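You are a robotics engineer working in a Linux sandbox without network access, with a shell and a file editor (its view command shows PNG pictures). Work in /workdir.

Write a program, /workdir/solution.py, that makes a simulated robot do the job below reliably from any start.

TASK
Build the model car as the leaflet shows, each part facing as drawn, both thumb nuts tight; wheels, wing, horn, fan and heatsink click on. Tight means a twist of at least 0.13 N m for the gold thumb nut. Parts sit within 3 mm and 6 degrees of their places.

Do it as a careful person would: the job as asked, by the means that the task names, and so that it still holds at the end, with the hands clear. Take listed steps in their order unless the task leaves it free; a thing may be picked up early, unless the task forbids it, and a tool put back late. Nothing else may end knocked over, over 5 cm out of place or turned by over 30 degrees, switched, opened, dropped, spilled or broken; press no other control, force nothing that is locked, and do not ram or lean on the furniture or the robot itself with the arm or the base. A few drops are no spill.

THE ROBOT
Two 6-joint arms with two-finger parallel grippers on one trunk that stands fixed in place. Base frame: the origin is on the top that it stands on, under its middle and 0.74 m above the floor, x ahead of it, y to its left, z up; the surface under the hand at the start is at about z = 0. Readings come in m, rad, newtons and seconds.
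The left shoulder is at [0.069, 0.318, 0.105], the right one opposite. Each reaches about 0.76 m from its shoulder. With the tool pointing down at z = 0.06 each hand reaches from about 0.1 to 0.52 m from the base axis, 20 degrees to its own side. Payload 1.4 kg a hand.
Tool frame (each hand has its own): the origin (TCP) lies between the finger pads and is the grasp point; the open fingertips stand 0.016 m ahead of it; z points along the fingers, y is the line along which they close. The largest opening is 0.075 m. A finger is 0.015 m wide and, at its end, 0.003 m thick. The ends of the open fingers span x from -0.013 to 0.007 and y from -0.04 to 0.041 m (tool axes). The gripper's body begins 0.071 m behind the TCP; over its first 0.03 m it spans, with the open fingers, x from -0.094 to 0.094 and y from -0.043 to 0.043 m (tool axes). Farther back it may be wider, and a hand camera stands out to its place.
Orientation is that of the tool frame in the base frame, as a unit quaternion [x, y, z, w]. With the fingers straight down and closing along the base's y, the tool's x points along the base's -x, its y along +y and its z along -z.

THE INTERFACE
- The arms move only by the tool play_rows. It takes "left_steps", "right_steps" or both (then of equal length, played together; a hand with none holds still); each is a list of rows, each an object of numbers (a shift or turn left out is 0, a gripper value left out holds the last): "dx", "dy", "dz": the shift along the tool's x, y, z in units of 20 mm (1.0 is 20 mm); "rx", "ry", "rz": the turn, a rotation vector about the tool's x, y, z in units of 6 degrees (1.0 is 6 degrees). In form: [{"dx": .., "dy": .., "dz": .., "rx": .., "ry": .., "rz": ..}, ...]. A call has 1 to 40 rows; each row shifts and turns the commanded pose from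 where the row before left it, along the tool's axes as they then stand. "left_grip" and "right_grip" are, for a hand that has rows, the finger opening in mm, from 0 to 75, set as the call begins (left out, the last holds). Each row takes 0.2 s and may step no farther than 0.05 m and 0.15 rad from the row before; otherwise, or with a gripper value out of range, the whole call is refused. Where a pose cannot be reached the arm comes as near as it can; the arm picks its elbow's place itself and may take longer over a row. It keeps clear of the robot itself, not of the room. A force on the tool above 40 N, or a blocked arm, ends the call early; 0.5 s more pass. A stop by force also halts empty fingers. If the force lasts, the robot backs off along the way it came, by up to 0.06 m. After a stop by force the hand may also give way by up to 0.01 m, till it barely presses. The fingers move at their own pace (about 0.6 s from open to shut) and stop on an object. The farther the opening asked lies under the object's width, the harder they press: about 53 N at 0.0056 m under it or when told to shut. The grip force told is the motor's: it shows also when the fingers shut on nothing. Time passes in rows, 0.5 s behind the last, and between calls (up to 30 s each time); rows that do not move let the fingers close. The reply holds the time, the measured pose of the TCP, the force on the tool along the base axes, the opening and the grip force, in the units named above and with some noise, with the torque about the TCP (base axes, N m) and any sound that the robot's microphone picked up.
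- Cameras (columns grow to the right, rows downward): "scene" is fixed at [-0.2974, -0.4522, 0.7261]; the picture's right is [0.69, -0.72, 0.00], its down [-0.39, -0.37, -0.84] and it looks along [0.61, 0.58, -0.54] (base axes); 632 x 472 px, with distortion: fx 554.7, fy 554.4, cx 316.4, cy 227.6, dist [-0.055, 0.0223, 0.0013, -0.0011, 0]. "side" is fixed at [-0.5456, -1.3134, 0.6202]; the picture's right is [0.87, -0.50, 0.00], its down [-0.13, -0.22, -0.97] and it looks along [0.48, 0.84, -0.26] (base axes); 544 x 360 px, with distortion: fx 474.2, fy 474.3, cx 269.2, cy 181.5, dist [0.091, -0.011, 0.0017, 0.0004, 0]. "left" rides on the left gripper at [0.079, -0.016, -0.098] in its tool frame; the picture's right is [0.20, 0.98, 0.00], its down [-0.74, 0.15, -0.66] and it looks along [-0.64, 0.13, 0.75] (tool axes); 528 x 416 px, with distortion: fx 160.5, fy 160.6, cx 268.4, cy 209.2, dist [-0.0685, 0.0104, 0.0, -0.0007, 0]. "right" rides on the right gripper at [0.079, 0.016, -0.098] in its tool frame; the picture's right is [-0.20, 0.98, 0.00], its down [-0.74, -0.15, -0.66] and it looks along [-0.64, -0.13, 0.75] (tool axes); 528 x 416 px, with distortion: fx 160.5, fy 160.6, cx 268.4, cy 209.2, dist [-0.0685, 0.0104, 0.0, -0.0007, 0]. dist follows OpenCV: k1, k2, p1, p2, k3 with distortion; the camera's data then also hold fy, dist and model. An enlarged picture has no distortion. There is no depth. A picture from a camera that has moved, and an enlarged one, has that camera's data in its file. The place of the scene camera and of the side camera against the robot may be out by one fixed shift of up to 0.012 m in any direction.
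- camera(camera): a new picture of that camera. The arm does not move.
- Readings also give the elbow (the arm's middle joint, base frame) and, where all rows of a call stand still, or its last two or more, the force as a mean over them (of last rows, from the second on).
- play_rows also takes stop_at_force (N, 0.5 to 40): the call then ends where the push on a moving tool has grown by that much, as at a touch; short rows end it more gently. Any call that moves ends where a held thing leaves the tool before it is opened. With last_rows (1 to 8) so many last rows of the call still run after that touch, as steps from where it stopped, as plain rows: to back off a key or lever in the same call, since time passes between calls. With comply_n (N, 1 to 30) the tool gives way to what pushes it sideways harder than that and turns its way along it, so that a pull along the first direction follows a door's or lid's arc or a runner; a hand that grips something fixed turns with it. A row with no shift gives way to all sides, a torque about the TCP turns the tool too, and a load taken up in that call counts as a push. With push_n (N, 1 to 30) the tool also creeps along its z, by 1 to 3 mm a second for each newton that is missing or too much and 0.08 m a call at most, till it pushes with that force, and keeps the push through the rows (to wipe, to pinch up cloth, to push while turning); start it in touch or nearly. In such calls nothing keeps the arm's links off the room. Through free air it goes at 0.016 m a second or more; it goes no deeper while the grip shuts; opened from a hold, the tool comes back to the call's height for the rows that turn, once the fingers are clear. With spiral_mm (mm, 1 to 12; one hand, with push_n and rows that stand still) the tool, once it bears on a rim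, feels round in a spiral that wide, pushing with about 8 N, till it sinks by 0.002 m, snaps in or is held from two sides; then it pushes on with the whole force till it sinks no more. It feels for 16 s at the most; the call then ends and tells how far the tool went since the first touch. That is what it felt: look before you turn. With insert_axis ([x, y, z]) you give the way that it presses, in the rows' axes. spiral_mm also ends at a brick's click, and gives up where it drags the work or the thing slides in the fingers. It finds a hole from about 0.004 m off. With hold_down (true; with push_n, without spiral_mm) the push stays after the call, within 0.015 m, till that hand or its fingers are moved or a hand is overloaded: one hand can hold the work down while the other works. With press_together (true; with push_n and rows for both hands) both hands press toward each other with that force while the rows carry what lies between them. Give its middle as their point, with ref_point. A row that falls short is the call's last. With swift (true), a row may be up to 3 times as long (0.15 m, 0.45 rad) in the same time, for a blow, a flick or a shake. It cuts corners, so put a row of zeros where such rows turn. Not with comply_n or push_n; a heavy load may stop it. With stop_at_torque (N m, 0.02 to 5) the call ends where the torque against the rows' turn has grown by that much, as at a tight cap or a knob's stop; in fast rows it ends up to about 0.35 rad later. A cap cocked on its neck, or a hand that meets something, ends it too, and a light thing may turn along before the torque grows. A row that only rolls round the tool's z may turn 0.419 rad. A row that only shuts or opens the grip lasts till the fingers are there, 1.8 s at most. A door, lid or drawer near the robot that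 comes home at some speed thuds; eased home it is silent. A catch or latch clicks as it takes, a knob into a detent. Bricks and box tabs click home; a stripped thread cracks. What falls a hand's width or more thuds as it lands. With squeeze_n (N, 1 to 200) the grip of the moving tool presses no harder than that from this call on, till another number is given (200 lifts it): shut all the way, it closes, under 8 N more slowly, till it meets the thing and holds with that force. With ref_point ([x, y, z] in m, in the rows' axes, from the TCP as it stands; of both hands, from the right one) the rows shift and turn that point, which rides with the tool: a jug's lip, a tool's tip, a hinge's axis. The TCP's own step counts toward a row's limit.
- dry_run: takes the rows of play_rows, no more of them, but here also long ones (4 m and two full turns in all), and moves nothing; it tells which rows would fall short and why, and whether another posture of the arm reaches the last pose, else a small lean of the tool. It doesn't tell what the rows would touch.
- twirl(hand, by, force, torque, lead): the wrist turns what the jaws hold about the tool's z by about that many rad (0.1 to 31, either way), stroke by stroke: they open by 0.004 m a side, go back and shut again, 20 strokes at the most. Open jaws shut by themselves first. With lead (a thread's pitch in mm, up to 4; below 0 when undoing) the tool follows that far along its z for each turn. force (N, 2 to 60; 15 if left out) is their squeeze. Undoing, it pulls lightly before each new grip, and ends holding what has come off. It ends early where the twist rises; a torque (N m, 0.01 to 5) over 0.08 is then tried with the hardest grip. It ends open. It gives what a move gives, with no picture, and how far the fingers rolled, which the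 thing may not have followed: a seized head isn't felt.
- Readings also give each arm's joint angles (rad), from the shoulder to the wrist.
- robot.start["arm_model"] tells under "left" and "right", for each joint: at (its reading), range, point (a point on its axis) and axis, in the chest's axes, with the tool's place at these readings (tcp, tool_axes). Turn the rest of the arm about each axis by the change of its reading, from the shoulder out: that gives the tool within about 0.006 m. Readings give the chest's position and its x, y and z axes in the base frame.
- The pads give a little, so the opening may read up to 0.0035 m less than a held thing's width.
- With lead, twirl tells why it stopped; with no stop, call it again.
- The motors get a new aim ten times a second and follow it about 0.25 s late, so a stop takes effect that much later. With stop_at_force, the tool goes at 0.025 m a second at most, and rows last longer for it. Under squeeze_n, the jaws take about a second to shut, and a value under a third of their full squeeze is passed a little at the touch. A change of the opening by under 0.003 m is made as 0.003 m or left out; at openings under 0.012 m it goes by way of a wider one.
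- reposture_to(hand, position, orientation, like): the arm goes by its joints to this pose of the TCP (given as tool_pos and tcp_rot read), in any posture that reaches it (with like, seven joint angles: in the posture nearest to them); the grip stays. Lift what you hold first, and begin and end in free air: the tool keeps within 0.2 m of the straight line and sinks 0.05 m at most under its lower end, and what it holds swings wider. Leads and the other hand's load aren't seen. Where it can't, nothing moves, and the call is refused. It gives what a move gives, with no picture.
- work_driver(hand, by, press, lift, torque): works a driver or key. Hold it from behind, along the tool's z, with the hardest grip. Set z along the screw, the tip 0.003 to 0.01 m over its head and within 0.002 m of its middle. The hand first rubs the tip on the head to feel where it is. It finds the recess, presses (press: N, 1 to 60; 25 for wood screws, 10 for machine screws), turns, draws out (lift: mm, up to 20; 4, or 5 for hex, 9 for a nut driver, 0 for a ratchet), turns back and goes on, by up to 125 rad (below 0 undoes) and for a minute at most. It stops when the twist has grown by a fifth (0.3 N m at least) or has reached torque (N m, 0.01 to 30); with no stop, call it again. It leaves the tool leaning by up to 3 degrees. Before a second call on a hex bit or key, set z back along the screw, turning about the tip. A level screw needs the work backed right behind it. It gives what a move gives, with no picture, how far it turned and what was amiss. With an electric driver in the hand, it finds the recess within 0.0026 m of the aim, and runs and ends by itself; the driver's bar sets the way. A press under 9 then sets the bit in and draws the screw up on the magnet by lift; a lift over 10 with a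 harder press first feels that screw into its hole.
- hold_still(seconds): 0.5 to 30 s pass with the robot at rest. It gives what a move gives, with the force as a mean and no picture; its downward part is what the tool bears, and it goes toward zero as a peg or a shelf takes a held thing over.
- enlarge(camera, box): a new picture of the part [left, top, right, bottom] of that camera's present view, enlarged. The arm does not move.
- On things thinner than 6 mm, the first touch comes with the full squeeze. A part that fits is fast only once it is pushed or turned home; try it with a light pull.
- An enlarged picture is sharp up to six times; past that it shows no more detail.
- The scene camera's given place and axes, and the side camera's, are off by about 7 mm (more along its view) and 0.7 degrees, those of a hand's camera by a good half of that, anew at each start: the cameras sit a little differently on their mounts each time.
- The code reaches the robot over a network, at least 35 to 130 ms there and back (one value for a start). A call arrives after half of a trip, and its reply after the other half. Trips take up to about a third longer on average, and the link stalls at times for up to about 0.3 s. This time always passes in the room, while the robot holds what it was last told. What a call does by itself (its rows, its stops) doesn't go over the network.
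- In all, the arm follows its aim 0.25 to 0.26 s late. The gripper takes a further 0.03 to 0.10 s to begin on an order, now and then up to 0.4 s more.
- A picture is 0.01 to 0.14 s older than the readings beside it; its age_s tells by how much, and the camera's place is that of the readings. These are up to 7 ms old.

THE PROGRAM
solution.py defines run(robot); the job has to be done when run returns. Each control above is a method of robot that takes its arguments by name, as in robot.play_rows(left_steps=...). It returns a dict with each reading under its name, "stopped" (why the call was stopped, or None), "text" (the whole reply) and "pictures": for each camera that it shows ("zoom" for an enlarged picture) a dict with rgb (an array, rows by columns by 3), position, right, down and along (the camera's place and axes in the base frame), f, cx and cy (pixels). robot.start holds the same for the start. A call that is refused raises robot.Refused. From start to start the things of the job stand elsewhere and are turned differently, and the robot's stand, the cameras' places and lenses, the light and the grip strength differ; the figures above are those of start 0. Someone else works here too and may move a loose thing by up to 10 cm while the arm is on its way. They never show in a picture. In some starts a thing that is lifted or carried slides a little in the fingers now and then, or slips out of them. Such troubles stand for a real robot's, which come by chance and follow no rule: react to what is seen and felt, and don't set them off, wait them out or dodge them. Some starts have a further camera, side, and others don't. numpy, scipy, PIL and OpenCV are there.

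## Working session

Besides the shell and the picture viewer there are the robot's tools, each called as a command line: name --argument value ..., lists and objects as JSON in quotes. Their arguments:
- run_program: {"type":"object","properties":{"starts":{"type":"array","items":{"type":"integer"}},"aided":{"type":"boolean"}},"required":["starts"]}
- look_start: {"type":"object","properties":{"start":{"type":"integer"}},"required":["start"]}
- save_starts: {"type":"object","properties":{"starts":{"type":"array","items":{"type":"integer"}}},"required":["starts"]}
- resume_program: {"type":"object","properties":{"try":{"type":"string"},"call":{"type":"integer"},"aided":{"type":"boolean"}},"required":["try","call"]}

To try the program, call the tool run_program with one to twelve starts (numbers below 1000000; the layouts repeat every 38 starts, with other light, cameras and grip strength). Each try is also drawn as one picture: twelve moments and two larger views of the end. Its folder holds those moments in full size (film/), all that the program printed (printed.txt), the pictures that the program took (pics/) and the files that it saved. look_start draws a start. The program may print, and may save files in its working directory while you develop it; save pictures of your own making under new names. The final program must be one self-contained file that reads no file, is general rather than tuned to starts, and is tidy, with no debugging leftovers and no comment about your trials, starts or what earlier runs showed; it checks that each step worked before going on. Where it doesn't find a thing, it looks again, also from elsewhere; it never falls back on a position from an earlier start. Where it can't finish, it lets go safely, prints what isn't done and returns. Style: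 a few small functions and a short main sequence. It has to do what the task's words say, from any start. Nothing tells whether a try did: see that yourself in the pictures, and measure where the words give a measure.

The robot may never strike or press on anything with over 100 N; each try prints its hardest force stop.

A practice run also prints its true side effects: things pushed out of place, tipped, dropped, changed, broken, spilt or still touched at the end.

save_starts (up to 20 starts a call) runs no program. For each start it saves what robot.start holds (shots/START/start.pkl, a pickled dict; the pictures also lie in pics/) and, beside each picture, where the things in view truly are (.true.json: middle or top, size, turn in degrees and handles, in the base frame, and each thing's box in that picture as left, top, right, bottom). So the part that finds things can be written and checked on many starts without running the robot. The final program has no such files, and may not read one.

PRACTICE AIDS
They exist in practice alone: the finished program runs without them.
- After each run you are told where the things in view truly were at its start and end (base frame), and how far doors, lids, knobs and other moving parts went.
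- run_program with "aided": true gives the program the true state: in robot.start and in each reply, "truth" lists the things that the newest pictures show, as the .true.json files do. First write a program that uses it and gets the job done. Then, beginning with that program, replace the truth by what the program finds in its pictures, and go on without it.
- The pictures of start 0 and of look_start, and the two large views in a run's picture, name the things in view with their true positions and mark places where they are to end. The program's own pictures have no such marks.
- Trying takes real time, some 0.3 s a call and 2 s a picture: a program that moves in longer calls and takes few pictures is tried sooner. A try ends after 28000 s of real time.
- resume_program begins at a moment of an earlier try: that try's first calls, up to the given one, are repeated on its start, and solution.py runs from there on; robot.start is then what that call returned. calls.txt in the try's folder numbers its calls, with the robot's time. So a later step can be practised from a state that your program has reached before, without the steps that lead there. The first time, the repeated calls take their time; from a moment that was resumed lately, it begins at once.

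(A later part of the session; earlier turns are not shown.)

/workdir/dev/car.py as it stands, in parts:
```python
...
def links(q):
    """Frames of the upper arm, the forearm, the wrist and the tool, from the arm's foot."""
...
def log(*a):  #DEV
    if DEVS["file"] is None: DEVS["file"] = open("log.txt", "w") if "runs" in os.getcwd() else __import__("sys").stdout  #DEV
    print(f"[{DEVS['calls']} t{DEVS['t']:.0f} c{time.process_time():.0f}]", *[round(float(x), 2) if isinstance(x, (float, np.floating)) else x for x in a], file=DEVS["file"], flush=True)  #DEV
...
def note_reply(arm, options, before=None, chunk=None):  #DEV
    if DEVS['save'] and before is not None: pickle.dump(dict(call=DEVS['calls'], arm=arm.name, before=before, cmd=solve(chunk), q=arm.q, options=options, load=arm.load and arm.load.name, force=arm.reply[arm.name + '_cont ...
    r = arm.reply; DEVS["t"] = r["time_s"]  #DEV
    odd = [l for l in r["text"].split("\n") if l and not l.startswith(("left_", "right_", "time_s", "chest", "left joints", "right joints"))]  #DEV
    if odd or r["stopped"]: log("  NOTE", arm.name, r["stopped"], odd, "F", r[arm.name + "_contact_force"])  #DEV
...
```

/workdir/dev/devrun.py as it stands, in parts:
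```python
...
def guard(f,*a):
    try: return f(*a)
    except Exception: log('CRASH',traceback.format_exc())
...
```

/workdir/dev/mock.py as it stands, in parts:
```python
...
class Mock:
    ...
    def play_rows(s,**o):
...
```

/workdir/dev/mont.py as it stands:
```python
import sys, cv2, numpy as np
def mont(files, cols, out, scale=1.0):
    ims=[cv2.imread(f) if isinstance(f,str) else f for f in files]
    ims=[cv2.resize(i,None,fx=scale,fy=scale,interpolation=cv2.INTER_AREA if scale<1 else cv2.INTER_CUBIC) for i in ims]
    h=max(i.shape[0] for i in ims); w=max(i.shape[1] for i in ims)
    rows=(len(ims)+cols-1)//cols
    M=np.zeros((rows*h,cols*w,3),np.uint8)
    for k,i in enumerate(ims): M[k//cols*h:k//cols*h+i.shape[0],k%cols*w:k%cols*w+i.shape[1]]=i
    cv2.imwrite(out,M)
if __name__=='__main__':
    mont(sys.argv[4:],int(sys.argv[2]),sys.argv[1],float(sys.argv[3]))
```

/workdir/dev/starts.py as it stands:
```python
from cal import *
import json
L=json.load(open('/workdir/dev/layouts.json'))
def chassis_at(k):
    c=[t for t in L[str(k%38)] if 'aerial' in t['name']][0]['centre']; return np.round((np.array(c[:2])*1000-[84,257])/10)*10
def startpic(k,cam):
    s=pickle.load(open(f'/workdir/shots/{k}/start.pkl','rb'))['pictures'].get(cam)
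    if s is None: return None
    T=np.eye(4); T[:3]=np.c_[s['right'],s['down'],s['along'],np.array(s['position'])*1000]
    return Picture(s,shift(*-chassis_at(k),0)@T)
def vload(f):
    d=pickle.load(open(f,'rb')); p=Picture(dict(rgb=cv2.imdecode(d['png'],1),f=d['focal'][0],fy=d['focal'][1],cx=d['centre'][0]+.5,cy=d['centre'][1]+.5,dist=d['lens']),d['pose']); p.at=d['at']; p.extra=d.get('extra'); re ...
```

```bash
cd /workdir && cat dev/src/80_plan* dev/src/90_handle*; cat dev/mock.py
```

```text
# ---------------------------------------------------------------- choosing grasps

class Stop:
    """A pose of a part, the way (shifts from that pose) by which it leaves or arrives, and what each grasp costs there."""

    def __init__(self, cell, arm, part, pose, way, slack, wanted=True):
        self.arm, self.pose, self.way = arm, pose, np.array(way, float)
        tools = pose @ part.folds[:, None] @ part.grasps
        openings = np.broadcast_to(np.minimum(part.widths + slack, 75), tools.shape[:2])
        costs, scene = np.where(wanted, np.zeros(tools.shape[:2]), np.inf), cell.scene(arm, part)
        for offset in along(self.way, 12):
            live = np.isfinite(costs)
            q = arm.joints(shift(*offset) @ tools[live])
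            cost, fine = np.full(len(q), np.inf), ~np.isnan(q[:, 0])
            if fine.any():
                q, opening = q[fine], openings[live][fine]
                room = arm.room(q, scene, opening)
                room = (room - np.where(np.arange(room.shape[1]) < arm.balls[:, 4].nonzero()[0].size, 0, 3)).min(1)
                cramped = np.exp(-np.minimum(q - LOWEST, HIGHEST - q) / 0.08).sum(1)
                clear = (room > 0.5) & (arm.room(q, [(part.body, shift(*self.way[0]) @ pose)], opening).min(1) > 0)
                cost[fine] = np.where(clear, 6 / (np.abs(room) + 0.3) + 5 * cramped, np.inf)
            costs[live] = np.maximum(costs[live], cost)
        self.costs, self.folds = costs.min(0), part.folds[costs.argmin(0)]


def along(way, spacing):
    return np.concatenate([way[:1]] + [np.linspace(a, b, 2 + int(norm(b - a) / spacing))[1:] for a, b in zip(way, way[1:])])


def ways_out(cell, arm, part, pose):
    """The ways by which a part can be taken off the bench: straight up, or else first sideways."""
    scene, skin = cell.scene(arm, part)[1:], carry(pose, part.skin)
    if part.slot is not None and gap(pose, part.slot)[0] < 8:
        return [[(0, 0, 0), (0, 0, 35)]]

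    def free(way):
        room = clearance(scene, skin + along(np.array(way), 5)[:, None], 0)
        return room.min() > min(2, room[0].min() - 0.5)

    if free([(0, 0, 0), (0, 0, 40)]):
        return [[(0, 0, 0), (0, 0, 40)]]
    sides = [[[(0, 0, 0), (*far * side, 0), (*far * side, 40)] for far in range(10, 120, 10)] for side in turn("z", rad(range(0, 360, 20)))[:, :2, 0]]
    return sorted(filter(None, (next(filter(free, ways), None) for ways in sides)), key=lambda way: norm(way[1]))[:9]


def seat_way(part):
    return np.outer([part.drop, part.entry + 14], part.seat[:3, 2])


def cheapest(part, starts, ends):
    """The best of all moves between these stops: (cost, start, end, number of the grasp)."""
    moves = [(start.costs + end.costs + part.awkward, start, end) for start in starts for end in ends if start.arm is end.arm]
    return min(((costs.min(), start, end, costs.argmin()) for costs, start, end in moves), key=lambda move: move[0], default=(np.inf,))


def plan(cell, part):
    """The next move for a part: to its seat if that goes well with one grasp, or else to a better place on the bench."""
    starts = [Stop(cell, arm, part, part.pose, way, 8) for arm in cell.arms for way in ways_out(cell, arm, part, part.pose)]
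    ends = [Stop(cell, arm, part, part.seat, seat_way(part), 5) for arm in cell.arms]
    best = cheapest(part, starts, ends)
    ideal = min((end.costs + part.awkward).min() for end in ends)
    total, draw = best[0], cell.random.normal
    log("  direct", part.name, best[0], "ideal", ideal, np.array([min((s.costs + part.awkward).min() for s in starts if s.arm is a) for a in cell.arms if starts]))  #DEV
    for attempt in range(400 * np.isfinite(ideal)):
        if total < ideal + 6 + attempt / 12 and (attempt == 0 or attempt > 25):
            break
        spot = cell.mounts @ shift(draw(290, 90), cell.random.choice([-230, 0, 0, 230]) + draw(0, 90))
        pose = spot @ turn("z", cell.random.uniform(0, 2 * np.pi)) @ shift(*-part.body.middle[:2])
        if abs(pose[0, 3] + 40) > 330 or clearance(cell.scene(cell.arms[0], part)[1:], carry(pose, part.skin), 0, 30.0).min() < 30:
            continue
        stops = [Stop(cell, arm, part, pose, [(0, 0, 0), (0, 0, 30)], 14,
                      np.isfinite([stop.costs for stop in starts + ends if stop.arm is arm]).any(0)) for arm in cell.arms]
        move = cheapest(part, starts, stops)
        if move[0] / 2 + cheapest(part, stops, ends)[0] + 3 < total:
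            total, best = move[0] / 2 + cheapest(part, stops, ends)[0] + 3, move
    if not np.isfinite(total):
        raise Trouble(f"no grasp takes the {part.name} to its seat")
    log("  plan", part.name, best[1].arm.name, "total", total, "seat" if best[2].pose is part.seat else best[2].pose[:2, 3], "way", best[1].way[-1], "width", part.widths[best[3]], "tilt", np.degrees(np.arccos(-part.grasps[best[3]][2, 2])), "awk", part.awkward[best[3]], best[1].costs[best[3]], best[2].costs[best[3]])  #DEV
    return best[1:]


# ---------------------------------------------------------------- taking and placing

def look_at(cell, arm, part):
    """Finds a part anew in a close picture; one that has been moved is searched for on the bench."""
    picture, others = arm.picture(part.middle, 12 + 1.1 * min(part.body.radius, 55)), cell.view(arm, part)
    bare_bench(picture, others)
    guesses = [part.pose] + [pose for _, pose in search(picture, part.body, [part.pose], 10, others)]
    pose, _, share = max((fit(picture, part.body, guess, spread(3, 3, 2, 0.4, 0.4, 3), others, (3, 2, 1)) for guess in guesses),
                         key=lambda result: result[2])
    match = share * likeness(picture, part, pose, others)
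    log("  look", part.name, share, match, step_of(inv(part.pose) @ pose) * DEG, "at", step_of(pose) * DEG); show("look " + part.name, picture, part.body, pose, others)  #DEV
    if match < 0.3:
        part.pose = None
        raise Trouble(f"the {part.name} is not where it was")
    part.pose = pose


def look_in_hand(cell, arm, picture, doubt):
    """Finds how the hand holds its load."""
    part, tool = arm.load, picture.pose @ inv(arm.mount)
    guess, into_part = tool @ inv(arm.grasp), adjoint(arm.grasp)
    others = cell.view(arm, part)
    pose, _, share = fit(picture, part.body, guess, into_part @ doubt @ into_part.T, others, (4, 2, 1))
    log("  in hand", share, step_of(inv(tool) @ pose @ arm.grasp) * DEG); show("hand " + part.name, picture, part.body, pose, others)  #DEV
    arm.grasp = inv(pose) @ tool
    return share


def pick(cell, part, stop, number):
    """Takes a part off the bench by one of its grasps."""
    arm, grasp, width = stop.arm, stop.folds[number] @ part.grasps[number], part.widths[number]
    postures = arm.joints(shift(*along(stop.way, 10).T) @ part.pose @ grasp)
    opening = max(np.minimum(width + np.array([20, 14, 8]), 75), key=lambda wide: min(4, arm.room(postures, cell.scene(arm, part), wide).min()))
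    cell.travel(arm, postures[-1], opening)
    look_at(cell, arm, part)
    if gap(part.pose, stop.pose)[0] > 10:
        raise Trouble(f"the {part.name} has been moved")
    for offset in stop.way[-2:0:-1]:
        arm.slide(shift(*offset) @ part.pose @ grasp)
    near = shift(*stop.way[0] + 10 * unit(stop.way[1] - stop.way[0]))
    arm.slide(near @ part.pose @ grasp)
    look_at(cell, arm, part)
    arm.slide(part.pose @ grasp, 5)
    arm.settle(part.pose @ grasp, 0.8, 4)
    arm.grip(0)
    log("  gripped", arm.width, "of", width, arm.reply[arm.name + "_grasp_force"], (arm.tool - part.pose @ grasp)[:3, 3])  #DEV
    if not width - 4 < arm.width < width + 2:
        arm.grip(opening)
        arm.slide(shift(z=40) @ arm.tool)
        raise Trouble(f"the fingers missed the {part.name}")
    arm.load, arm.grasp = part, inv(part.pose) @ arm.tool
    start = arm.tool
    for offset in stop.way[1:]:
        arm.slide(shift(*offset) @ start)
    look_in_hand(cell, arm, arm.picture(carry(arm.tool @ inv(arm.grasp), [part.body.middle])[0], 12 + 1.1 * min(part.body.radius, 55)),
                 spread(1, 1.5, 1, 2, 2, 2))


def press(arm, direction, force, **options):
    """Creeps along a direction of the world till the tool pushes with that force."""
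    ahead = links(arm.line(shift(*direction) @ arm.tool, 10)[-1])[3]
    axis = unit((inv(arm.command) @ (ahead - links(arm.posture)[3]))[:3, 3])
    before = arm.tool  #DEV
    arm.play([solve(arm.command)] * 5, push_n=force, insert_axis=list(axis), **options)
    log("  pressed", force, options, "moved", (arm.tool - before)[:3, 3], "F", arm.reply[arm.name + "_contact_force"])  #DEV
    arm.command = arm.reading


def place(cell, part, stop, number):
    arm, target = stop.arm, stop.pose @ stop.folds[number]
    turned = min(part.folds, key=lambda fold: gap(fold @ arm.grasp, part.grasps[number])[1])
    arm.grasp = turned @ arm.grasp
    cell.travel(arm, arm.joints(shift(*stop.way[-1]) @ target @ arm.grasp))
    up = unit(stop.way[-1])
    if stop.pose is part.seat:
        checkpoint(cell, "over " + part.name)  #DEV
        for height in part.entry + 8, part.entry + 3:
            picture = arm.picture(target[:3, 3] + up * part.entry, 75)
            cell.sight(arm, picture)
            look_in_hand(cell, arm, picture, spread(0.7, 0.3, 0.7, 0.5, 1, 0.5))
            arm.slide(shift(*up * height) @ target @ arm.grasp, 5)
            arm.settle(shift(*up * height) @ target @ arm.grasp)
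        log("  aligned", step_of(inv(target) @ arm.tool @ inv(arm.grasp)) * DEG)  #DEV
        press(arm, -up, part.push, spiral_mm=3)
    else:
        arm.slide(shift(z=4) @ target @ arm.grasp)
        press(arm, -up, 3)
    log("  ended", step_of(inv(target) @ arm.tool @ inv(arm.grasp)) * DEG)  #DEV
    arm.grip(part.widths[number] + 6)
    arm.load, part.pose = None, target
    arm.slide(shift(*stop.way[-1]) @ arm.tool)
    if stop.pose is part.seat:
        picture = arm.picture(part.middle, 75)
        cell.sight(arm, picture)
        pose, _, share = fit(picture, part.body, target, spread(1, 1, 2, 2, 2, 2), cell.view(arm, part), (3, 2, 1))
        log("  SEATED", part.name, share, step_of(inv(target) @ pose) * DEG); show("seated " + part.name, picture, part.body, pose, cell.view(arm, part))  #DEV
        part.fitted = True


def install(cell, part):
    for _ in range(8):
        try:
            if part.pose is None:
                survey(cell, [part])
            start, end, number = plan(cell, part)
            pick(cell, part, start, number)
            place(cell, part, end, number)
        except Trouble as trouble:
            log("TROUBLE", trouble)  #DEV
            if any(arm.load for arm in cell.arms):
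                raise
        if part.fitted:
            checkpoint(cell, "done " + part.name)  #DEV
            return
"""Ideal robot without contacts, for shaking out crashes."""
from starts import *
import car
class Mock:
    class Refused(Exception): pass
    def __init__(s,k,render=True):
        s.start=pickle.load(open(f'/workdir/shots/{k}/start.pkl','rb')); s.r=dict(s.start); s.world=shift(*-chassis_at(k),0)
        s.arms={n:Arm(s,n) for n in ('left','right')}; s.parts=truth(k); s.render=render
        for a in s.arms.values(): a.base=s.world@a.foot
    def play_rows(s,**o):
        for n,a in s.arms.items():
            if n+'_steps' in o:
                T=a.reading
                for r in o[n+'_steps']:
                    v=np.array([r[k] for k in ('dx','dy','dz','rx','ry','rz')])*np.repeat([20,rad(6)],3); assert norm(v[:3])<50 and norm(v[3:])<.15+(.27 if norm(v[:5])<1e-6 else 0),v
                    T=T@motion(v)
                a.reading=T; a.q=solve(T); a.width=o.get(n+'_grip',a.width); q=a.q*a.sign+[0,0,0,0,np.pi/2,0]
                s.r=dict(s.r); s.r[n+'_joint angles']=np.insert(q,2,0); s.r[n+'_tool_pos']=(a.foot@T)[:3,3]/1000; s.r[n+'_width']=a.width/1000; s.r['time_s']+=.8+.2*len(o[n+'_steps']); s.r['text']=''
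        return s.r
    def shot(s,n,d):
        a=s.arms[n]; p=Picture(d,a.tool@a.mount); h,w=d['rgb'].shape[:2]; uv=np.mgrid[:h:2,:w:2][::-1].reshape(2,-1).T+.5
        sc=[(TABLE,HERE),(CHASSIS,HERE),(RACKS,HERE),(Body(fingers(a.width,'black')),a.tool)]+[(q.body,q.pose) for q in s.parts if q.pose is not None]
        _,pa,no=cast(sc,p.pose[:3,3],p.rays(uv)); names,i=np.unique(pa,return_inverse=True)
        c=np.nan_to_num(np.array([PAINTS[x] for x in names],float),nan=110)[i]*(.7+.3*no[:,2:]+.1*no[:,:1])
        return dict(d,rgb=cv2.resize(c.reshape(h//2,w//2,3).astype(np.uint8),(w,h)))
    def camera(s,camera): return dict(pictures={camera:s.shot(camera,s.start['pictures'][camera]) if camera in s.arms else s.start['pictures'][camera]})
    def enlarge(s,camera,box):
        d=s.start['pictures'][camera]; z=528/(box[2]-box[0]); e=dict(rgb=d['rgb'],f=d['f']*z,cx=(d['cx']-box[0])*z,cy=(d['cy']-box[1])*z)
        return dict(pictures=dict(zoom=s.shot(camera,e)))
def truth(k):
    parts=kit(); c=chassis_at(k); T=list(L[str(k%38)])
    for p in parts:
        if p.slot is not None: p.pose=p.slot; continue
        t=[t for t in T if t['name'].endswith(p.name)]
        if t:
            t=t[0]; T.remove(t); m=p.body.middle; p.pose=shift(*(np.array(t['centre'][:2])*1000-c),0)@turn('z',rad(t.get('turn',t.get('yaw',0))+90))@shift(-m[0],-m[1])
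    return parts
```

```bash
cd /workdir && ls runs/015_start0 | head -100; cat runs/015_start0/log.txt | cut -c1-220 | tail -70
```

```text
calls.txt
ck0033_bearings.pkl
ck0091_survey.pkl
ck0104_over_servo.pkl
ck0120_done_servo.pkl
film
film.png
log.txt
pics
printed.txt
solution.py
trace.pkl
v001_fingers.jpg
v001_fingers.pkl
v002_sight.jpg
v002_sight.pkl
v003_sight.jpg
v003_sight.pkl
v004_sight.jpg
v004_sight.pkl
v005_sight.jpg
v005_sight.pkl
v006_fingers.jpg
v006_fingers.pkl
v007_sight.jpg
v007_sight.pkl
v008_sight.jpg
v008_sight.pkl
v009_sight.jpg
v009_sight.pkl
v010_sight.jpg
v010_sight.pkl
v011_wide.jpg
v011_wide.pkl
v012_orange_battery_0.75.jpg
v012_orange_battery_0.75.pkl
v013_yellow_motor_0.28.jpg
v013_yellow_motor_0.28.pkl
v014_yellow_receiver_0.79.jpg
v014_yellow_receiver_0.79.pkl
v015_lime_wing_0.79.jpg
v015_lime_wing_0.79.pkl
v016_green_speed_controller_0.63.jpg
v016_green_speed_controller_0.63.pkl
v017_blue_heatsink_0.64.jpg
v017_blue_heatsink_0.64.pkl
v018_dark_motor_0.44.jpg
v018_dark_motor_0.44.pkl
v019_dark_fan_0.03.jpg
v019_dark_fan_0.03.pkl
v020_dark_servo_0.00.jpg
v020_dark_servo_0.00.pkl
v021_wide.jpg
v021_wide.pkl
v022_red_servo_0.69.jpg
v022_red_servo_0.69.pkl
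v023_dark_bumper_0.01.jpg
v023_dark_bumper_0.01.pkl
v024_dark_bumper_0.07.jpg
v024_dark_bumper_0.07.pkl
v025_dark_bumper_0.13.jpg
v025_dark_bumper_0.13.pkl
v026_dark_bumper_0.06.jpg
v026_dark_bumper_0.06.pkl
v027_wide.jpg
v027_wide.pkl
v028_orange_fan_0.04.jpg
v028_orange_fan_0.04.pkl
v029_orange_fan_0.79.jpg
v029_orange_fan_0.79.pkl
v030_yellow_thumb_nut_0.03.jpg
v030_yellow_thumb_nut_0.03.pkl
v031_yellow_thumb_nut_0.02.jpg
v031_yellow_thumb_nut_0.02.pkl
v032_yellow_thumb_nut_0.00.jpg
v032_yellow_thumb_nut_0.00.pkl
v033_yellow_thumb_nut_0.69.jpg
v033_yellow_thumb_nut_0.69.pkl
v034_yellow_thumb_nut_0.02.jpg
v034_yellow_thumb_nut_0.02.pkl
v035_yellow_thumb_nut_0.00.jpg
v035_yellow_thumb_nut_0.00.pkl
v036_yellow_thumb_nut_0.12.jpg
v036_yellow_thumb_nut_0.12.pkl
v037_purple_horn_0.70.jpg
v037_purple_horn_0.70.pkl
v038_dark_bumper_0.33.jpg
v038_dark_bumper_0.33.pkl
v039_dark_bumper_0.07.jpg
v039_dark_bumper_0.07.pkl
v040_dark_bumper_0.10.jpg
v040_dark_bumper_0.10.pkl
v041_dark_bumper_0.15.jpg
v041_dark_bumper_0.15.pkl
v042_dark_bumper_0.11.jpg
v042_dark_bumper_0.11.pkl
v043_dark_bumper_0.05.jpg
v043_dark_bumper_0.05.pkl
v044_dark_bumper_0.14.jpg
v044_dark_bumper_0.14.pkl
[73 t96 c34]   suspect dark [286.   259.71   8.  ] [('bumper', 0.13)] [ 261.29  237.39    5.      0.05    0.04 -156.31]
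[73 t96 c34] view left 251 0.26 1039 ['bumper', 'thumb nut']
[76 t111 c35]   suspect dark [91.97  9.05  8.  ] [('bumper', 0.03)] [  61.45    3.46   -1.04    0.03    0.03 -153.46]
[77 t111 c36]   suspect dark [-136.69   66.9     8.  ] [('bumper', 0.03)] [-161.15   15.53    2.43    0.07    0.01 -132.2 ]
[78 t111 c37]   suspect dark [ 60.23 100.11   8.  ] [('bumper', 0.04)] [ 43.51 137.29   1.39   0.04   0.04 -86.79]
[79 t111 c37]   suspect dark [ 56.36 142.11   8.  ] [('bumper', 0.05)] [ 41.39 146.71  -1.03   0.09  -0.08 -89.79]
[80 t111 c38]   suspect dark [142.85 286.28   8.  ] [('bumper', 0.02)] [104.58 334.6    3.69   0.03   0.1  169.45]
[81 t111 c38]   suspect dark [-262.2   236.34    8.  ] [('bumper', 0.12)] [-273.25  219.64    1.29    0.07   -0.08  -67.39]
[81 t111 c38] view left 184 0.13 791 ['bumper', 'thumb nut']
[84 t118 c39]   suspect dark [-316.62  260.28    8.  ] [('bumper', 0.75)] [-317.28  257.86   -2.57   -0.12   -0.06  145.84]
[84 t118 c39] view left 277 0.22 703 ['thumb nut']
[86 t126 c40] view left 248 0.21 525 ['thumb nut']
[89 t134 c41]   suspect yellow [-444.45  234.36    8.  ] [('thumb nut', 0.01)] [-443.74  253.82   -0.35   -0.03   -0.     -2.76]
[90 t134 c41]   suspect yellow [-444.38  255.96    8.  ] [('thumb nut', 0.0)] [-444.13  272.87   -1.17   -0.     -0.07   -6.54]
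[91 t134 c41]   suspect yellow [-267.4   126.01    8.  ] [('thumb nut', 0.56)] [-266.39  126.84   -1.32    0.08   -0.12   -0.49]
[91 t134 c41] view left 258 0.15 403 []
[91 t134 c42] CMP servo [ 2.81  6.6  -3.34] 0.23
[91 t134 c42] CMP receiver [-0.09  3.39 -6.6 ] 0.11
[91 t134 c42] CMP speed controller [-0.92 -0.43 -2.89] 0.65
[91 t134 c42] CMP motor [ 1.6  -1.71  1.68] 0.48
[91 t134 c42] CMP battery [ 0.65 -0.71 -3.17] 0.4
[91 t134 c42] CMP fan [-0.82 -0.31 -1.87] 0.4
[91 t134 c42] CMP horn [ 1.23 -1.75 -5.66] 0.39
[91 t134 c42] CMP heatsink [ 3.8  -0.4  -0.24] 81.25
[91 t134 c42] CMP bumper [-4.18 -0.92 -2.57] 0.19
[91 t134 c42] CMP thumb nut [ 0.59 -0.17 -1.32] 5.49
[91 t134 c42] CMP thumb nut [-2.37  0.77 -0.98] 2.66
[91 t134 c42] CMP wing [-0.18 -0.41  0.35] 0.78
[91 t134 c42]   direct servo 2.36 ideal 1.5 [1.26  inf]
[91 t134 c42]   plan servo left total 2.36 seat way [ 0.  0. 40.] width 40 tilt 12.0 awk 0.6 0.66 1.1
[93 t141 c42]   look servo 0.65 0.6 [ 3.93 -4.57 -0.32 -0.18  0.19  0.09] at [105.93  24.51  -3.64  -0.24   0.05 -39.89]
[95 t143 c42]   look servo 0.65 0.6 [-0.46 -0.71 -1.32 -0.18  0.17  0.08] at [105.12  24.26  -4.95  -0.35   0.27 -39.81]
[101 t149 c42]   gripped 39.1 of 40 53.1 [-0.82 -0.87 -1.07]
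[103 t150 c43]   in hand 0.71 [-0.68 -1.24 -2.2  -0.72 -1.14  0.14]
[105 t153 c43]   sight left 0.68 tcp off [ 0.73 -0.79 -0.82 -0.   -0.16  0.04]
[105 t153 c43]   in hand 0.73 [-0.23  0.37  0.61 -0.04 -0.32  0.14]
[115 t160 c43]   sight left 0.67 tcp off [ 0.03  0.73  0.31 -0.2  -0.1  -0.14]
[115 t160 c43]   in hand 0.75 [-0.18  0.11  0.3  -0.08  0.16 -0.1 ]
[116 t161 c43]   aligned [-0.26  0.45  9.87  0.18  0.13  0.35]
[117 t180 c43]   NOTE left None ['the left tool went since the first touch: [0.0002, 0.0, -0.0003]'] F [-4.0, 0.0, 8.8]
[117 t180 c43]   pressed 5 {'spiral_mm': 3} moved [  2.13   0.04 -14.81] F [-4.0, 0.0, 8.8]
[117 t180 c43]   ended [ 2.66  0.39 -4.87 -0.03 -1.58  0.12]
[120 t182 c43]   sight left 0.66 tcp off [ 0.02 -0.95 -1.46  0.07 -0.22  0.01]
[120 t182 c43]   SEATED servo 0.76 [ 1.94  0.18 -1.91  0.85 -0.96  1.  ]
[120 t182 c44]   direct receiver 7.63 ideal 3.82 [4.12  inf]
[120 t182 c44]   plan receiver left total 7.63 seat way [ 0.  0. 40.] width 36 tilt 12.0 awk 1.7 2.41 3.51
[122 t189 c44]   look receiver 0.73 0.72 [-3.53 -3.31  3.33  0.11  0.49 -0.02] at [-213.9    55.56   -3.27   -0.06    0.56   49.07]
[124 t190 c44]   look receiver 0.08 0.05 [ 1.28 -4.63 13.37 -0.19 -0.46  7.76] at [-209.46   53.55   10.08   -0.      0.05   56.82]
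[124 t190 c44] TROUBLE the receiver is not where it was
[124 t190 c197] CRASH Traceback (most recent call last):
  File "/workdir/dev/devrun.py", line 28, in guard
    try: return f(*a)
                ~^^^^
  File "solution.py", line 5, in go
    for part in cell.parts[:10]: install(cell,part)
                                 ~~~~~~~^^^^^^^^^^^
  File "/workdir/dev/car.py", line 1222, in install
    start, end, number = plan(cell, part)
                         ~~~~^^^^^^^^^^^^
  File "/workdir/dev/car.py", line 1094, in plan
    starts = [Stop(cell, arm, part, part.pose, way, 8) for arm in cell.arms for way in ways_out(cell, arm, part, part.pose)]
                                                                                       ~~~~~~~~^^^^^^^^^^^^^^^^^^^^^^^^^^^^
  File "/workdir/dev/car.py", line 1068, in ways_out
    scene, skin = cell.scene(arm, part)[1:], carry(pose, part.skin)
                                             ~~~~~^^^^^^^^^^^^^^^^^
  File "/workdir/dev/car.py", line 51, in carry
    return np.asarray(points) @ pose[..., :3, :3].swapaxes(-1, -2) + pose[..., None, :3, 3]
                                ~~~~^^^^^^^^^^^^^
TypeError: 'NoneType' object is not subscriptable
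```

```bash
cd /workdir && ls runs/015_start0/*.jpg | tail -14; python3 dev/mont.py /tmp/a.png 3 1 $(ls runs/015_start0/*.jpg | tail -9); cat runs/015_start0/printed.txt | tail; tail -12 runs/015_start0/calls.txt | cut -c1-250
```

```text
runs/015_start0/v055_dark_bumper_0.75.jpg
runs/015_start0/v056_wide.jpg
runs/015_start0/v057_wide.jpg
runs/015_start0/v058_yellow_thumb_nut_0.01.jpg
runs/015_start0/v059_yellow_thumb_nut_0.00.jpg
runs/015_start0/v060_yellow_thumb_nut_0.56.jpg
runs/015_start0/v061_look_servo.jpg
runs/015_start0/v062_look_servo.jpg
runs/015_start0/v063_hand_servo.jpg
runs/015_start0/v064_hand_servo.jpg
runs/015_start0/v065_hand_servo.jpg
runs/015_start0/v066_seated_servo.jpg
runs/015_start0/v067_look_receiver.jpg
runs/015_start0/v068_look_receiver.jpg
113 159.5 s play_rows
114 160.3 s play_rows
115 160.3 s enlarge
116 161.3 s play_rows
117 179.5 s play_rows
118 180.5 s play_rows
119 181.7 s play_rows
120 181.7 s enlarge
121 189.1 s play_rows
122 189.2 s enlarge
123 190.4 s play_rows
124 190.4 s enlarge
```

View /tmp/a.png

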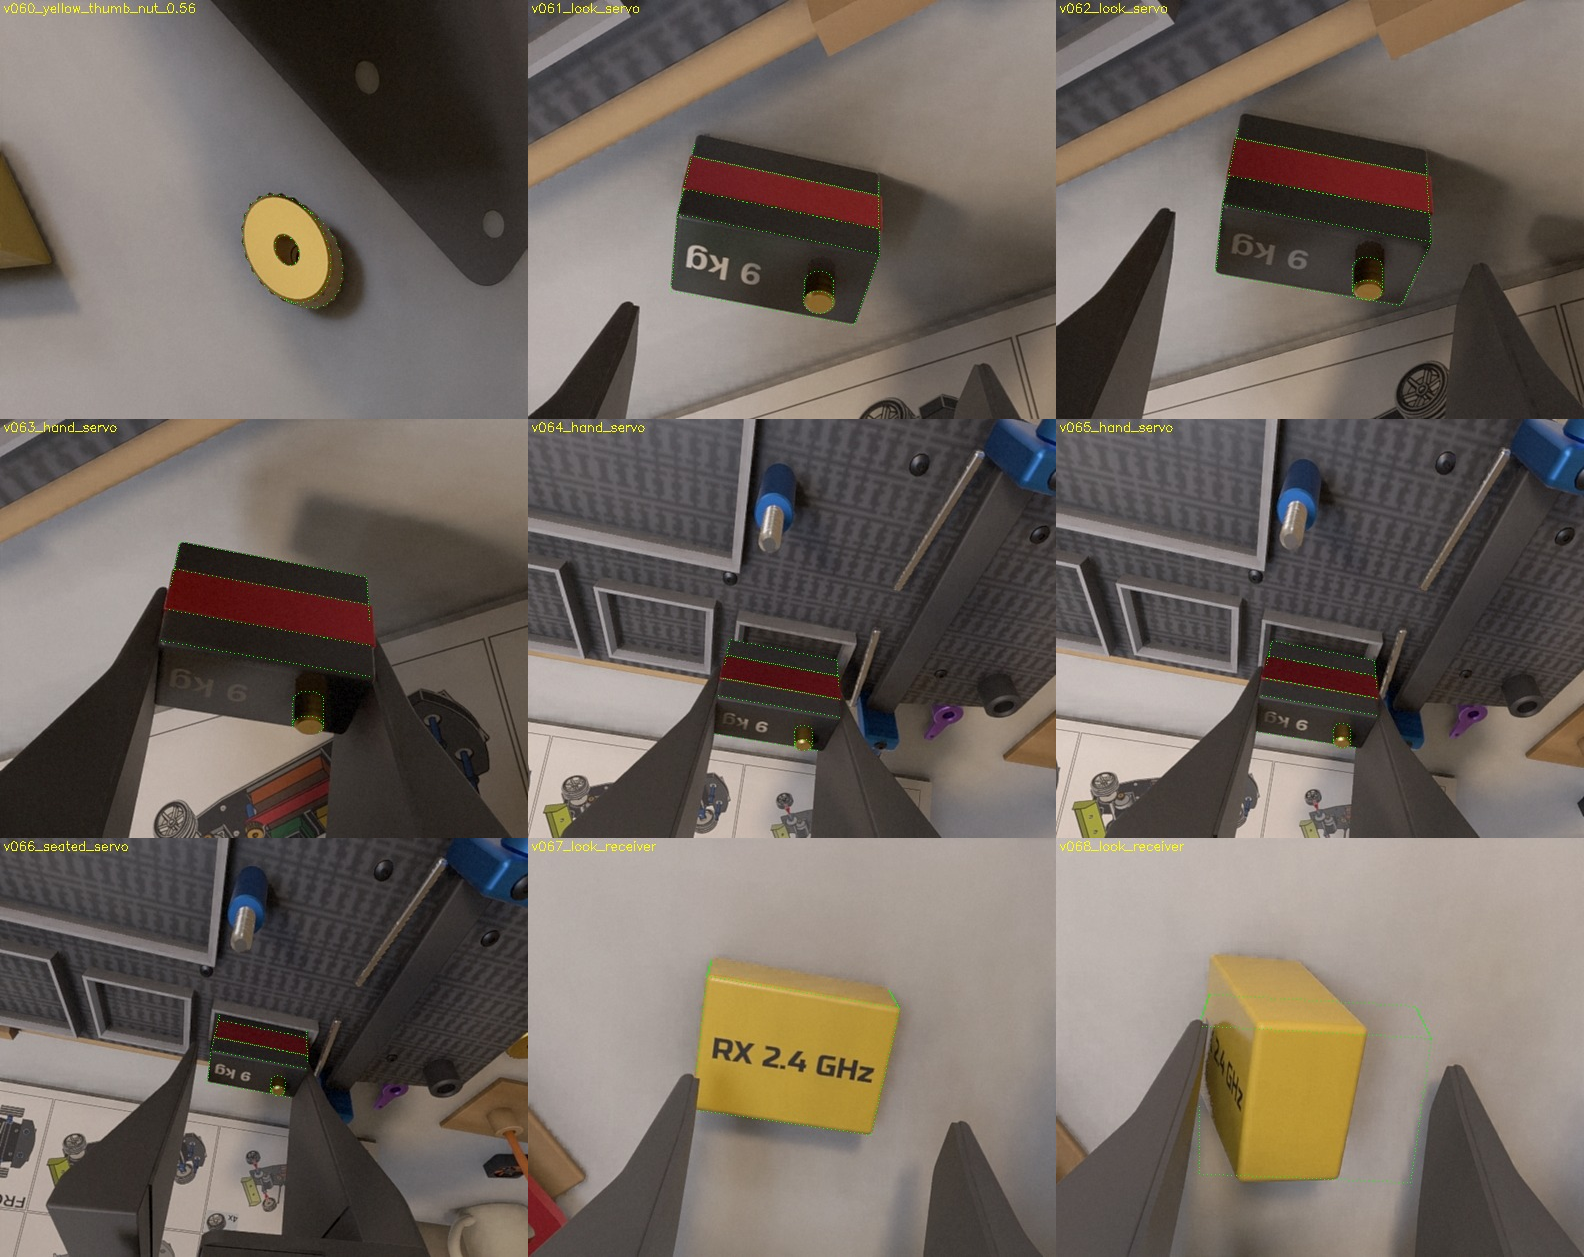

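```bash
cd /workdir && cat > /tmp/tr.py <<'E'
import sys,pickle; sys.path.insert(0,'/workdir/dev')
from car import *
def load(f):
    out=[]
    with open(f,'rb') as h:
        while True:
            try: out.append(pickle.load(h))
            except EOFError: return out
if __name__=='__main__':
  for r in load(sys.argv[1]):
    c=r['cmd'][-1]; e=links(r['q'])[3]-links(c)[3]
    print(r['call'],r['arm'][0],len(r['cmd']),'move',np.degrees(c-r['before']).round(1),'err',np.degrees(r['q']-c).round(2),'xyz',e[:3,3].round(1),r['load'],r['force'])
E
cp /tmp/tr.py dev/trace.py; mv dev/trace.py dev/trc.py; python3 /tmp/tr.py runs/015_start0/trace.pkl | cut -c1-200
```

```text
1 l 26 move [-62.2 -55.7 -11.3  -6.3   0.8 -62.1] err [-2.1   0.14 -0.11  0.26 -3.72 -1.92] xyz [ 0.1  1.9 -0.7] None [0.0, 1.3, -1.5]
2 r 16 move [ -0.3 -60.9   1.1 -16.1   0.4  -0.5] err [ 0.42 -0.14 -0.02  0.32  0.54 -0.11] xyz [-1.4 -0.2 -0.7] None [0.2, -0.9, 0.7]
3 l 8 move [-9.5 15.1 21.6  8.2 -6.5 -1.7] err [ 0.48 -0.75  0.2  -0.51  0.17  0.93] xyz [0.  2.2 2.4] None [-1.2, -0.7, -0.5]
6 l 6 move [ 53.6  -7.5  24.  -17.   47.6  21.7] err [-0.39  0.21 -0.15  0.3  -0.22  0.75] xyz [-0.  -0.7 -0.7] None [2.5, 1.5, 3.1]
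8 l 9 move [-31.9  64.  -60.2  25.5   0.9 -27. ] err [-0.31 -0.52  1.14 -1.03 -0.21 -0.28] xyz [-0.4 -1.9 -1.8] None [-8.1, -2.1, -2.7]
10 l 12 move [-69.2 -45.   51.7 -43.4 -80.4 -43.6] err [ 0.1  -0.11 -0.1   0.69  0.45  0.05] xyz [-1.4  1.3 -0.6] None [1.4, -1.4, 1.3]
12 l 9 move [ 57.8 -16.9  20.4 -17.   50.   62.3] err [ 0.29  0.31 -0.26  0.39  0.62  0.54] xyz [-0.1  0.2 -0.7] None [3.2, -1.2, 2.0]
14 l 12 move [ 25.5  29.1 -46.5  59.   20.3 101.7] err [-0.26 -0.23  0.18 -0.13  0.13  0.01] xyz [ 0.2 -2.   0.6] None [3.1, 3.6, 1.8]
16 l 21 move [ -33.9  -40.5   42.1  -20.9  -28.6 -182.4] err [ 0.31  0.37 -0.1  -0.08  0.29  0.4 ] xyz [ 0.8  0.3 -0.4] None [1.8, 1.9, 1.6]
18 l 11 move [  9.6   2.2 -53.9   5.7  -0.8  68.4] err [-1.89 -0.11  0.11 -0.11 -1.67 -0.92] xyz [-0.2 -2.5  0.2] None [0.2, 2.8, 5.2]
19 r 18 move [ 36.8  71.  -26.2  -5.2 -23.3  64.2] err [-0.15 -0.6   0.4   0.37  0.26 -0.07] xyz [-0.8 -3.2  1.8] None [6.2, 4.2, 3.8]
22 r 7 move [ 34.9 -14.6  14.8   4.5  56.   45.2] err [-0.13  0.78 -0.8  -0.22 -0.34 -0.25] xyz [ 1.3  3.8 -1.1] None [-0.1, -1.7, -1.7]
24 r 25 move [ -22.4    7.4  -11.7   19.6  -41.2 -190.6] err [ 0.13 -0.46  0.42 -0.52  0.26  0.32] xyz [-0.1  0.3  1.8] None [-1.1, 0.4, 0.3]
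26 r 13 move [  7.8 -25.1  47.2 -57.7  15.2  86.1] err [-0.29  0.49 -0.2   0.19 -0.61 -0.38] xyz [ 1.1  0.2 -2.8] None [1.4, 2.2, 1.8]
28 r 13 move [ -4.5  11.6 -10.    7.8  -1.4  87.8] err [ 0.35 -0.34  0.21 -0.16  0.48 -0.02] xyz [-1.7  0.6  1.6] None [-1.7, -1.9, -1.9]
30 r 9 move [  5.3  26.5 -52.7  30.9  -2.6 -59. ] err [-0.27 -0.32  0.42 -0.35  0.01  0.15] xyz [ 2.2 -1.2  1.1] None [6.9, 6.9, 3.9]
32 r 14 move [-13.1 -26.2  66.1 -61.9 -40.  -89.9] err [-0.08  0.4  -0.11  0.29 -0.06  0.12] xyz [ 0.3 -0.4 -3.6] None [1.8, 2.9, 1.5]
34 r 19 move [  5.2  14.6 -30.1  66.9  -0.3  99.2] err [-0.08 -0.09 -0.14 -0.02  0.05 -0.33] xyz [ 1.  -0.1  0.9] None [-4.9, -5.4, -3.3]
45 r 15 move [-17.2 -12.2  12.9 -17.7  39.  -98.9] err [ 0.1   0.16 -0.01  0.35 -0.35  0.12] xyz [-2.   0.9 -1.8] None [6.5, 3.6, 1.5]
52 r 15 move [-32.8 -52.9 -10.5  12.6  -1.6  56.4] err [ 1.04 -0.27  1.   -0.85  0.88  0.19] xyz [ 2.1  1.3 -1.7] None [0.2, 2.1, -3.6]
53 l 13 move [31.5 46.2 11.4 -4.8  6.5 58.3] err [ 0.17 -0.16 -0.38 -0.12 -0.21  0.42] xyz [0.7 2.6 3.5] None [1.6, 0.1, 2.2]
74 l 16 move [  -8.9    8.8   -2.2   -0.1   16.6 -118.5] err [ 0.35  0.18 -0.34  0.3  -0.15  0.38] xyz [-0.4  3.  -0.1] None [-6.4, -2.8, -3.0]
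82 l 11 move [ 29.7 -16.4   4.8   2.5 -38.9  27.3] err [-0.47  0.28  0.05 -0.02  0.24 -0.61] xyz [ 3.6 -1.8 -1.9] None [1.3, 0.7, 0.3]
85 l 31 move [-120.3    2.8    4.3  -22.9   27.4    3.6] err [ 0.26 -0.21  0.19  0.38  0.07 -0.32] xyz [ 0.7  2.4 -0.3] None [-0.8, 1.6, -0.8]
87 l 33 move [128.9  -9.7  22.   31.2 -18.   56.6] err [-0.05  0.47 -0.1  -0.58  0.18  0.02] xyz [ 2.   2.1 -1.9] None [1.7, 1.7, 0.7]
92 l 21 move [-65.1  33.9 -39.  -13.7  15.3   7.3] err [ 0.5   0.16 -0.55  0.52  0.17 -0.01] xyz [0.5 3.3 1.3] None [6.8, -0.9, 1.3]
94 l 4 move [-1.3  1.1  5.6 -6.6 -0.3 -0.9] err [ 0.13 -0.22 -0.22  0.32  0.28 -0.05] xyz [-0.   0.2  2.5] None [-8.3, 0.5, -2.1]
96 l 3 move [-0.2  0.8  1.9 -2.4 -0.2 -0.1] err [ 0.   -0.24 -0.14  0.08  0.24  0.07] xyz [ 0.6 -0.7  2.4] None [2.2, -0.9, 2.2]
97 l 1 move [-0.1  0.4  0.2 -0.1 -0.4 -0.1] err [ 0.15 -0.27  0.27 -0.24  0.42 -0.04] xyz [-0.  -0.1  0.8] None [-8.5, 0.2, -1.8]
98 l 1 move [-0.2  0.3 -0.6  0.5 -0.6  0.1] err [-0.18  0.04  0.02  0.02  0.36 -0.26] xyz [-0.7 -2.6 -0.4] None [-2.2, 0.0, -0.1]
99 l 1 move [ 0.4 -0.3  0.1 -0.2 -0.4  0.5] err [-0.29  0.2   0.06 -0.2   0.19 -0.3 ] xyz [-0.2 -3.  -1.7] None [0.1, 0.3, -0.2]
100 l 1 move [ 0.5 -0.4 -0.1  0.3 -0.1  0.4] err [-0.29  0.36 -0.   -0.08  0.19 -0.17] xyz [-0.5 -2.8 -2.6] None [0.8, -0.9, 0.0]
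101 l 1 move [ 0.3 -0.4  0.   0.1 -0.2  0.2] err [-0.25  0.24  0.17 -0.14  0.23 -0.07] xyz [-0.9 -2.5 -2.5] None [-0.1, -0.2, 0.3]
102 l 5 move [-0.1 -1.3 -7.2  8.5  0.   0. ] err [-0.31  0.61  0.73 -0.55 -0.06 -0.32] xyz [-1.8 -2.2 -7.7] servo [-8.5, 0.2, -3.7]
104 l 9 move [  7.3 -18.   20.4  -4.5  -6.  -32.1] err [-0.31  0.26  0.42 -0.03  0.55  0.25] xyz [-2.  -3.3 -3.5] servo [4.7, 0.4, 0.9]
106 l 2 move [ 0.4  0.5  0.  -0.7 -0.5 -0.3] err [-0.37 -0.32  0.03  0.4   0.08 -0.03] xyz [-1.7 -2.6  1.6] servo [0.1, 0.0, -0.1]
107 l 1 move [ 0.8  0.6 -0.1 -0.7 -0.1  0.1] err [-0.35 -0.33  0.21  0.03 -0.02 -0.17] xyz [-1.  -2.3  0.9] servo [4.6, 0.0, 1.1]
108 l 1 move [ 0.4  0.4 -0.4  0.2  0.1  0.3] err [-0.4  -0.21  0.15  0.07  0.02 -0.28] xyz [-0.9 -2.8  0.6] servo [0.5, 0.0, -0.4]
109 l 1 move [ 0.5  0.1 -0.1 -0.1 -0.   0.4] err [-0.36 -0.13  0.17  0.01  0.04 -0.29] xyz [-0.8 -2.6 -0. ] servo [-4.4, -1.2, -2.3]
110 l 1 move [ 0.3  0.  -0.2  0.  -0.1  0.3] err [-0.39 -0.05  0.16 -0.02  0.05 -0.48] xyz [-0.7 -3.  -0.5] servo [-0.1, 0.0, 0.1]
111 l 1 move [ 0.4 -0.  -0.2  0.1 -0.1  0.6] err [-0.28  0.16 -0.19  0.16  0.12 -0.38] xyz [ 0.2 -2.4 -0.1] servo [-1.6, -0.1, -1.0]
112 l 1 move [ 0.2 -0.3  0.5 -0.3 -0.2  0.3] err [-0.3   0.34 -0.49  0.32  0.12 -0.46] xyz [ 0.9 -2.6  0.2] servo [0.3, 0.0, -0.3]
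113 l 1 move [ 0.2 -0.5  0.8 -0.5 -0.1  0.5] err [-0.33  0.5  -0.3   0.19 -0.09 -0.49] xyz [ 0.4 -2.2 -1.6] servo [1.7, -0.6, -0.4]
114 l 1 move [ 0.3 -0.7  0.2 -0.1  0.3  0.5] err [-0.21  0.47 -0.19  0.05 -0.01 -0.35] xyz [ 0.5 -1.6 -2. ] servo [5.5, -0.7, -0.2]
116 l 1 move [-0.1  0.   0.8 -0.9  0.2  0.1] err [-0.14  0.08 -0.07  0.11 -0.25 -0.33] xyz [-0.2 -0.4 -0.2] servo [3.8, 0.6, 0.5]
117 l 5 move [ 0.1 -0.1  0.1 -0.1  0.2  0.3] err [ 0.19 -0.38  3.97 -5.2   0.03 -0.06] xyz [  2.    1.1 -14.4] servo [-4.0, 0.0, 8.8]
118 l 1 move [0. 0. 0. 0. 0. 0.] err [-0.14 -0.03 -0.11  0.14  0.51 -0.31] xyz [-0.  -2.6  0.7] servo [-3.1, -0.9, 7.1]
119 l 3 move [ 0.  -0.8 -3.8  4.6  0.   0. ] err [-0.04  1.11  1.34 -2.06  0.05 -0.02] xyz [  1.5  -0.4 -12.1] None [-4.8, -0.4, -0.7]
121 l 30 move [ 19.5 -35.2  39.3  18.7   3.4 -28.9] err [-0.84  2.45  0.89 -1.7  -0.77 -0.14] xyz [-0.7  0.2 -9.1] None [-3.1, 0.8, -1.0]
123 l 2 move [-0.8 -0.5  4.4 -5.6  1.3 -1.5] err [ 0.38  1.75  0.59 -1.54  0.83  0.17] xyz [ 1.2 -1.2 -5.6] None [1.0, 2.1, 1.5]
```

```bash
cd /workdir && cat > solution.py <<'E'
import sys; sys.path.insert(0,'/workdir/dev')
from devrun import *
def go(robot):
    def p(tag,r): log(tag, r['time_s'], r['left_tool_pos'], r['left_contact_force'], [l for l in r['text'].split('\n') if l and not l.startswith(('left_','right_','time_s','chest','left joints','right joints'))])
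    p('start',robot.start)
    r=robot.dry_run(left_steps=[dict(dz=-1)]); log(r.keys(), r['text'])
    r=robot.dry_run(left_steps=[dict(dx=-40)]); log(r['text'])
    p('hold',robot.hold_still(seconds=0.5))
    p('zero',robot.play_rows(left_steps=[{}]*2))
    p('open',robot.play_rows(left_steps=[{}]*2,left_grip=50))
    p('up10',robot.play_rows(left_steps=[dict(dz=-.5)]))
    p('up10',robot.play_rows(left_steps=[dict(dz=-.5)]))
    r=robot.play_rows(left_steps=[dict(dz=-.5)]); p('up10',r)
    for i in range(3):
        q=robot.reposture_to(hand='left',position=r['left_tool_pos'],orientation=r['left_tcp_rot'],like=r['left_joint angles']); p('repost',q)
    p('zero',robot.play_rows(left_steps=[{}]*2))
    p('up10',robot.play_rows(left_steps=[dict(dz=-.5)]))
    p('up10',robot.play_rows(left_steps=[dict(dz=-.5)]))
    log(q['text'])
def run(robot): guard(go,robot)
E
```

```text
(no output)
```

resume_program --try "015_start0" --call 117

```text
start 0: the program ran to its end; ended at 190 s after 14 calls; force stops 0; side effects: none; picture: runs/016_start0/film.png
truly, at the start (base frame, m): car motor middle [0.17, 0.039, 0.022], turned -103.0 degrees; steering servo middle [0.493, 0.254, 0.017], turned -130.0 degrees; yellow receiver middle [0.176, 0.287, 0.009], turned 139.0 degrees; green speed controller middle [0.3, 0.454, 0.012], turned -92.0 degrees; hardcase battery middle [0.259, 0.048, 0.012], turned -89.0 degrees; battery strap middle [0.245, 0.23, 0.012], turned -90.0 degrees; front bumper middle [0.075, 0.486, 0.008], turned 56.0 degrees; body post middle [0.475, 0.59, 0.04], turned -90.0 degrees; body post middle [0.475, 0.54, 0.04], turned -90.0 degrees; aerial tube middle [0.474, 0.487, 0.061], turned -90.0 degrees; motor heatsink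 middle [0.477, -0.203, 0.009], turned -142.0 degrees; steering horn middle [0.474, 0.4, 0.006], turned 89.0 degrees; cooling fan middle [0.543, 0.563, 0.006], turned 17.0 degrees; gold thumb nut middle [0.123, 0.357, 0.007], turned -25.0 degrees; gold thumb nut middle [0.409, 0.444, 0.007], turned -63.0 degrees; rear wing middle [0.339, -0.066, 0.011], turned 3.0 degrees
truly, at the end (base frame, m): car motor middle [0.17, 0.039, 0.022], turned -103.0 degrees; steering servo middle [0.421, 0.298, 0.05], turned -90.0 degrees; yellow receiver middle [0.176, 0.287, 0.009], turned 139.0 degrees; green speed controller middle [0.3, 0.454, 0.012], turned -92.0 degrees; hardcase battery middle [0.259, 0.048, 0.012], turned -89.0 degrees; battery strap middle [0.245, 0.23, 0.012], turned -90.0 degrees; front bumper middle [0.075, 0.486, 0.008], turned 56.0 degrees; body post middle [0.475, 0.59, 0.04], turned -90.0 degrees; body post middle [0.475, 0.54, 0.04], turned -90.0 degrees; aerial tube middle [0.474, 0.487, 0.061], turned -90.0 degrees; motor heatsink middle [0.477, -0.203, 0.009], turned -142.0 degrees; cooling fan middle [0.543, 0.563, 0.006], turned 17.0 degrees; gold thumb nut middle [0.123, 0.357, 0.007], turned -25.0 degrees; gold thumb nut middle [0.409, 0.444, 0.007], turned -63.0 degrees; rear wing middle [0.339, -0.066, 0.011], turned 3.0 degrees; car wheel middle [0.44, -0.061, 0.034], turned -90.0 degrees
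```

```bash
cd /workdir && cat $(ls -d runs/* | tail -1)/log.txt | cut -c1-600
```

```text
[0 t0 c1] start 179.5 [0.4235, 0.2988, 0.0601] [-4.2, -0.2, 9.5] ['the left tool went since the first touch: [0.0002, 0.0, -0.0003]']
[0 t0 c1] dict_keys(['stopped', 'text', 'every row is in reach', 'pictures']) every row is in reach
[0 t0 c1] left hand would fall short: row 1 (row 1: joint 4 at its end (1 is at the shoulder); short by 0.651 m and 0.0 rad; no clear posture reaches the last pose from here)
[0 t0 c1] hold 180.7 [0.4235, 0.2986, 0.0602] [-4.2, -0.3, 7.6] []
[0 t0 c1] zero 181.6 [0.4235, 0.2986, 0.0602] [-3.7, -0.5, 7.6] []
[0 t0 c1] open 182.8 [0.4234, 0.2948, 0.0606] [-4.1, -1.3, 7.5] []
[0 t0 c1] up10 183.6 [0.4233, 0.2947, 0.062] [-4.4, -0.5, 2.1] []
[0 t0 c1] up10 184.3 [0.4194, 0.2969, 0.0636] [-4.0, -1.1, -2.6] []
[0 t0 c1] up10 185.1 [0.4153, 0.2967, 0.0679] [-5.6, 0.5, -3.3] []
[0 t0 c1] repost 185.9 [0.4155, 0.2966, 0.0676] [0.2, -0.1, 0.7] []
[0 t0 c1] repost 186.7 [0.4154, 0.2965, 0.0677] [0.1, 0.7, -0.3] []
[0 t0 c1] repost 187.4 [0.4154, 0.2965, 0.0677] [0.6, 0.1, 0.1] []
[0 t0 c1] zero 188.4 [0.4154, 0.2965, 0.0677] [-0.3, 1.3, -0.2] []
[0 t0 c1] up10 189.2 [0.412, 0.2971, 0.0731] [0.0, -0.6, -2.8] []
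[0 t0 c1] up10 189.9 [0.4097, 0.2977, 0.0843] [1.3, -1.6, -2.9] []
[0 t0 c1] time_s: 187.4
left_tool_pos: [0.4154, 0.2965, 0.0677]
left_tcp_rot: [0.003, 0.991, -0.02, 0.131]
left_contact_force: [0.6, 0.1, 0.1]
left_ft_torque: [-0.02, 0.02, 0.0]
left_width: 0.0502
left_grasp_force: 0.2
left_joint angles: [-0.009, 0.262, 0.0, 1.744, 0.874, 1.527, -0.009]
left_elbow: [0.1481, 0.3009, 0.3599]
right_tool_pos: [0.2627, -0.2987, 0.4397]
right_tcp_rot: [-0.001, 0.797, 0.0, 0.604]
right_contact_force: [0.2, 0.7, 0.6]
right_ft_torque: [-0.03, -0.05, 0.01]
right_width: 0.075
right_grasp_force: 0.1
right_joint angles: [0.019, -0.607, 0.0, 1.314, 1.138, 1.587, 0.003]
right_elbow: [-0.0701, -0.3019, 0.3218]
chest position: [0.0001, 0.0001, 0.1049]
chest axes: [[1.0, 0.0, 0.0], [0.0, 1.0, 0.0], [0.0, 0.0, 1.0]]
```

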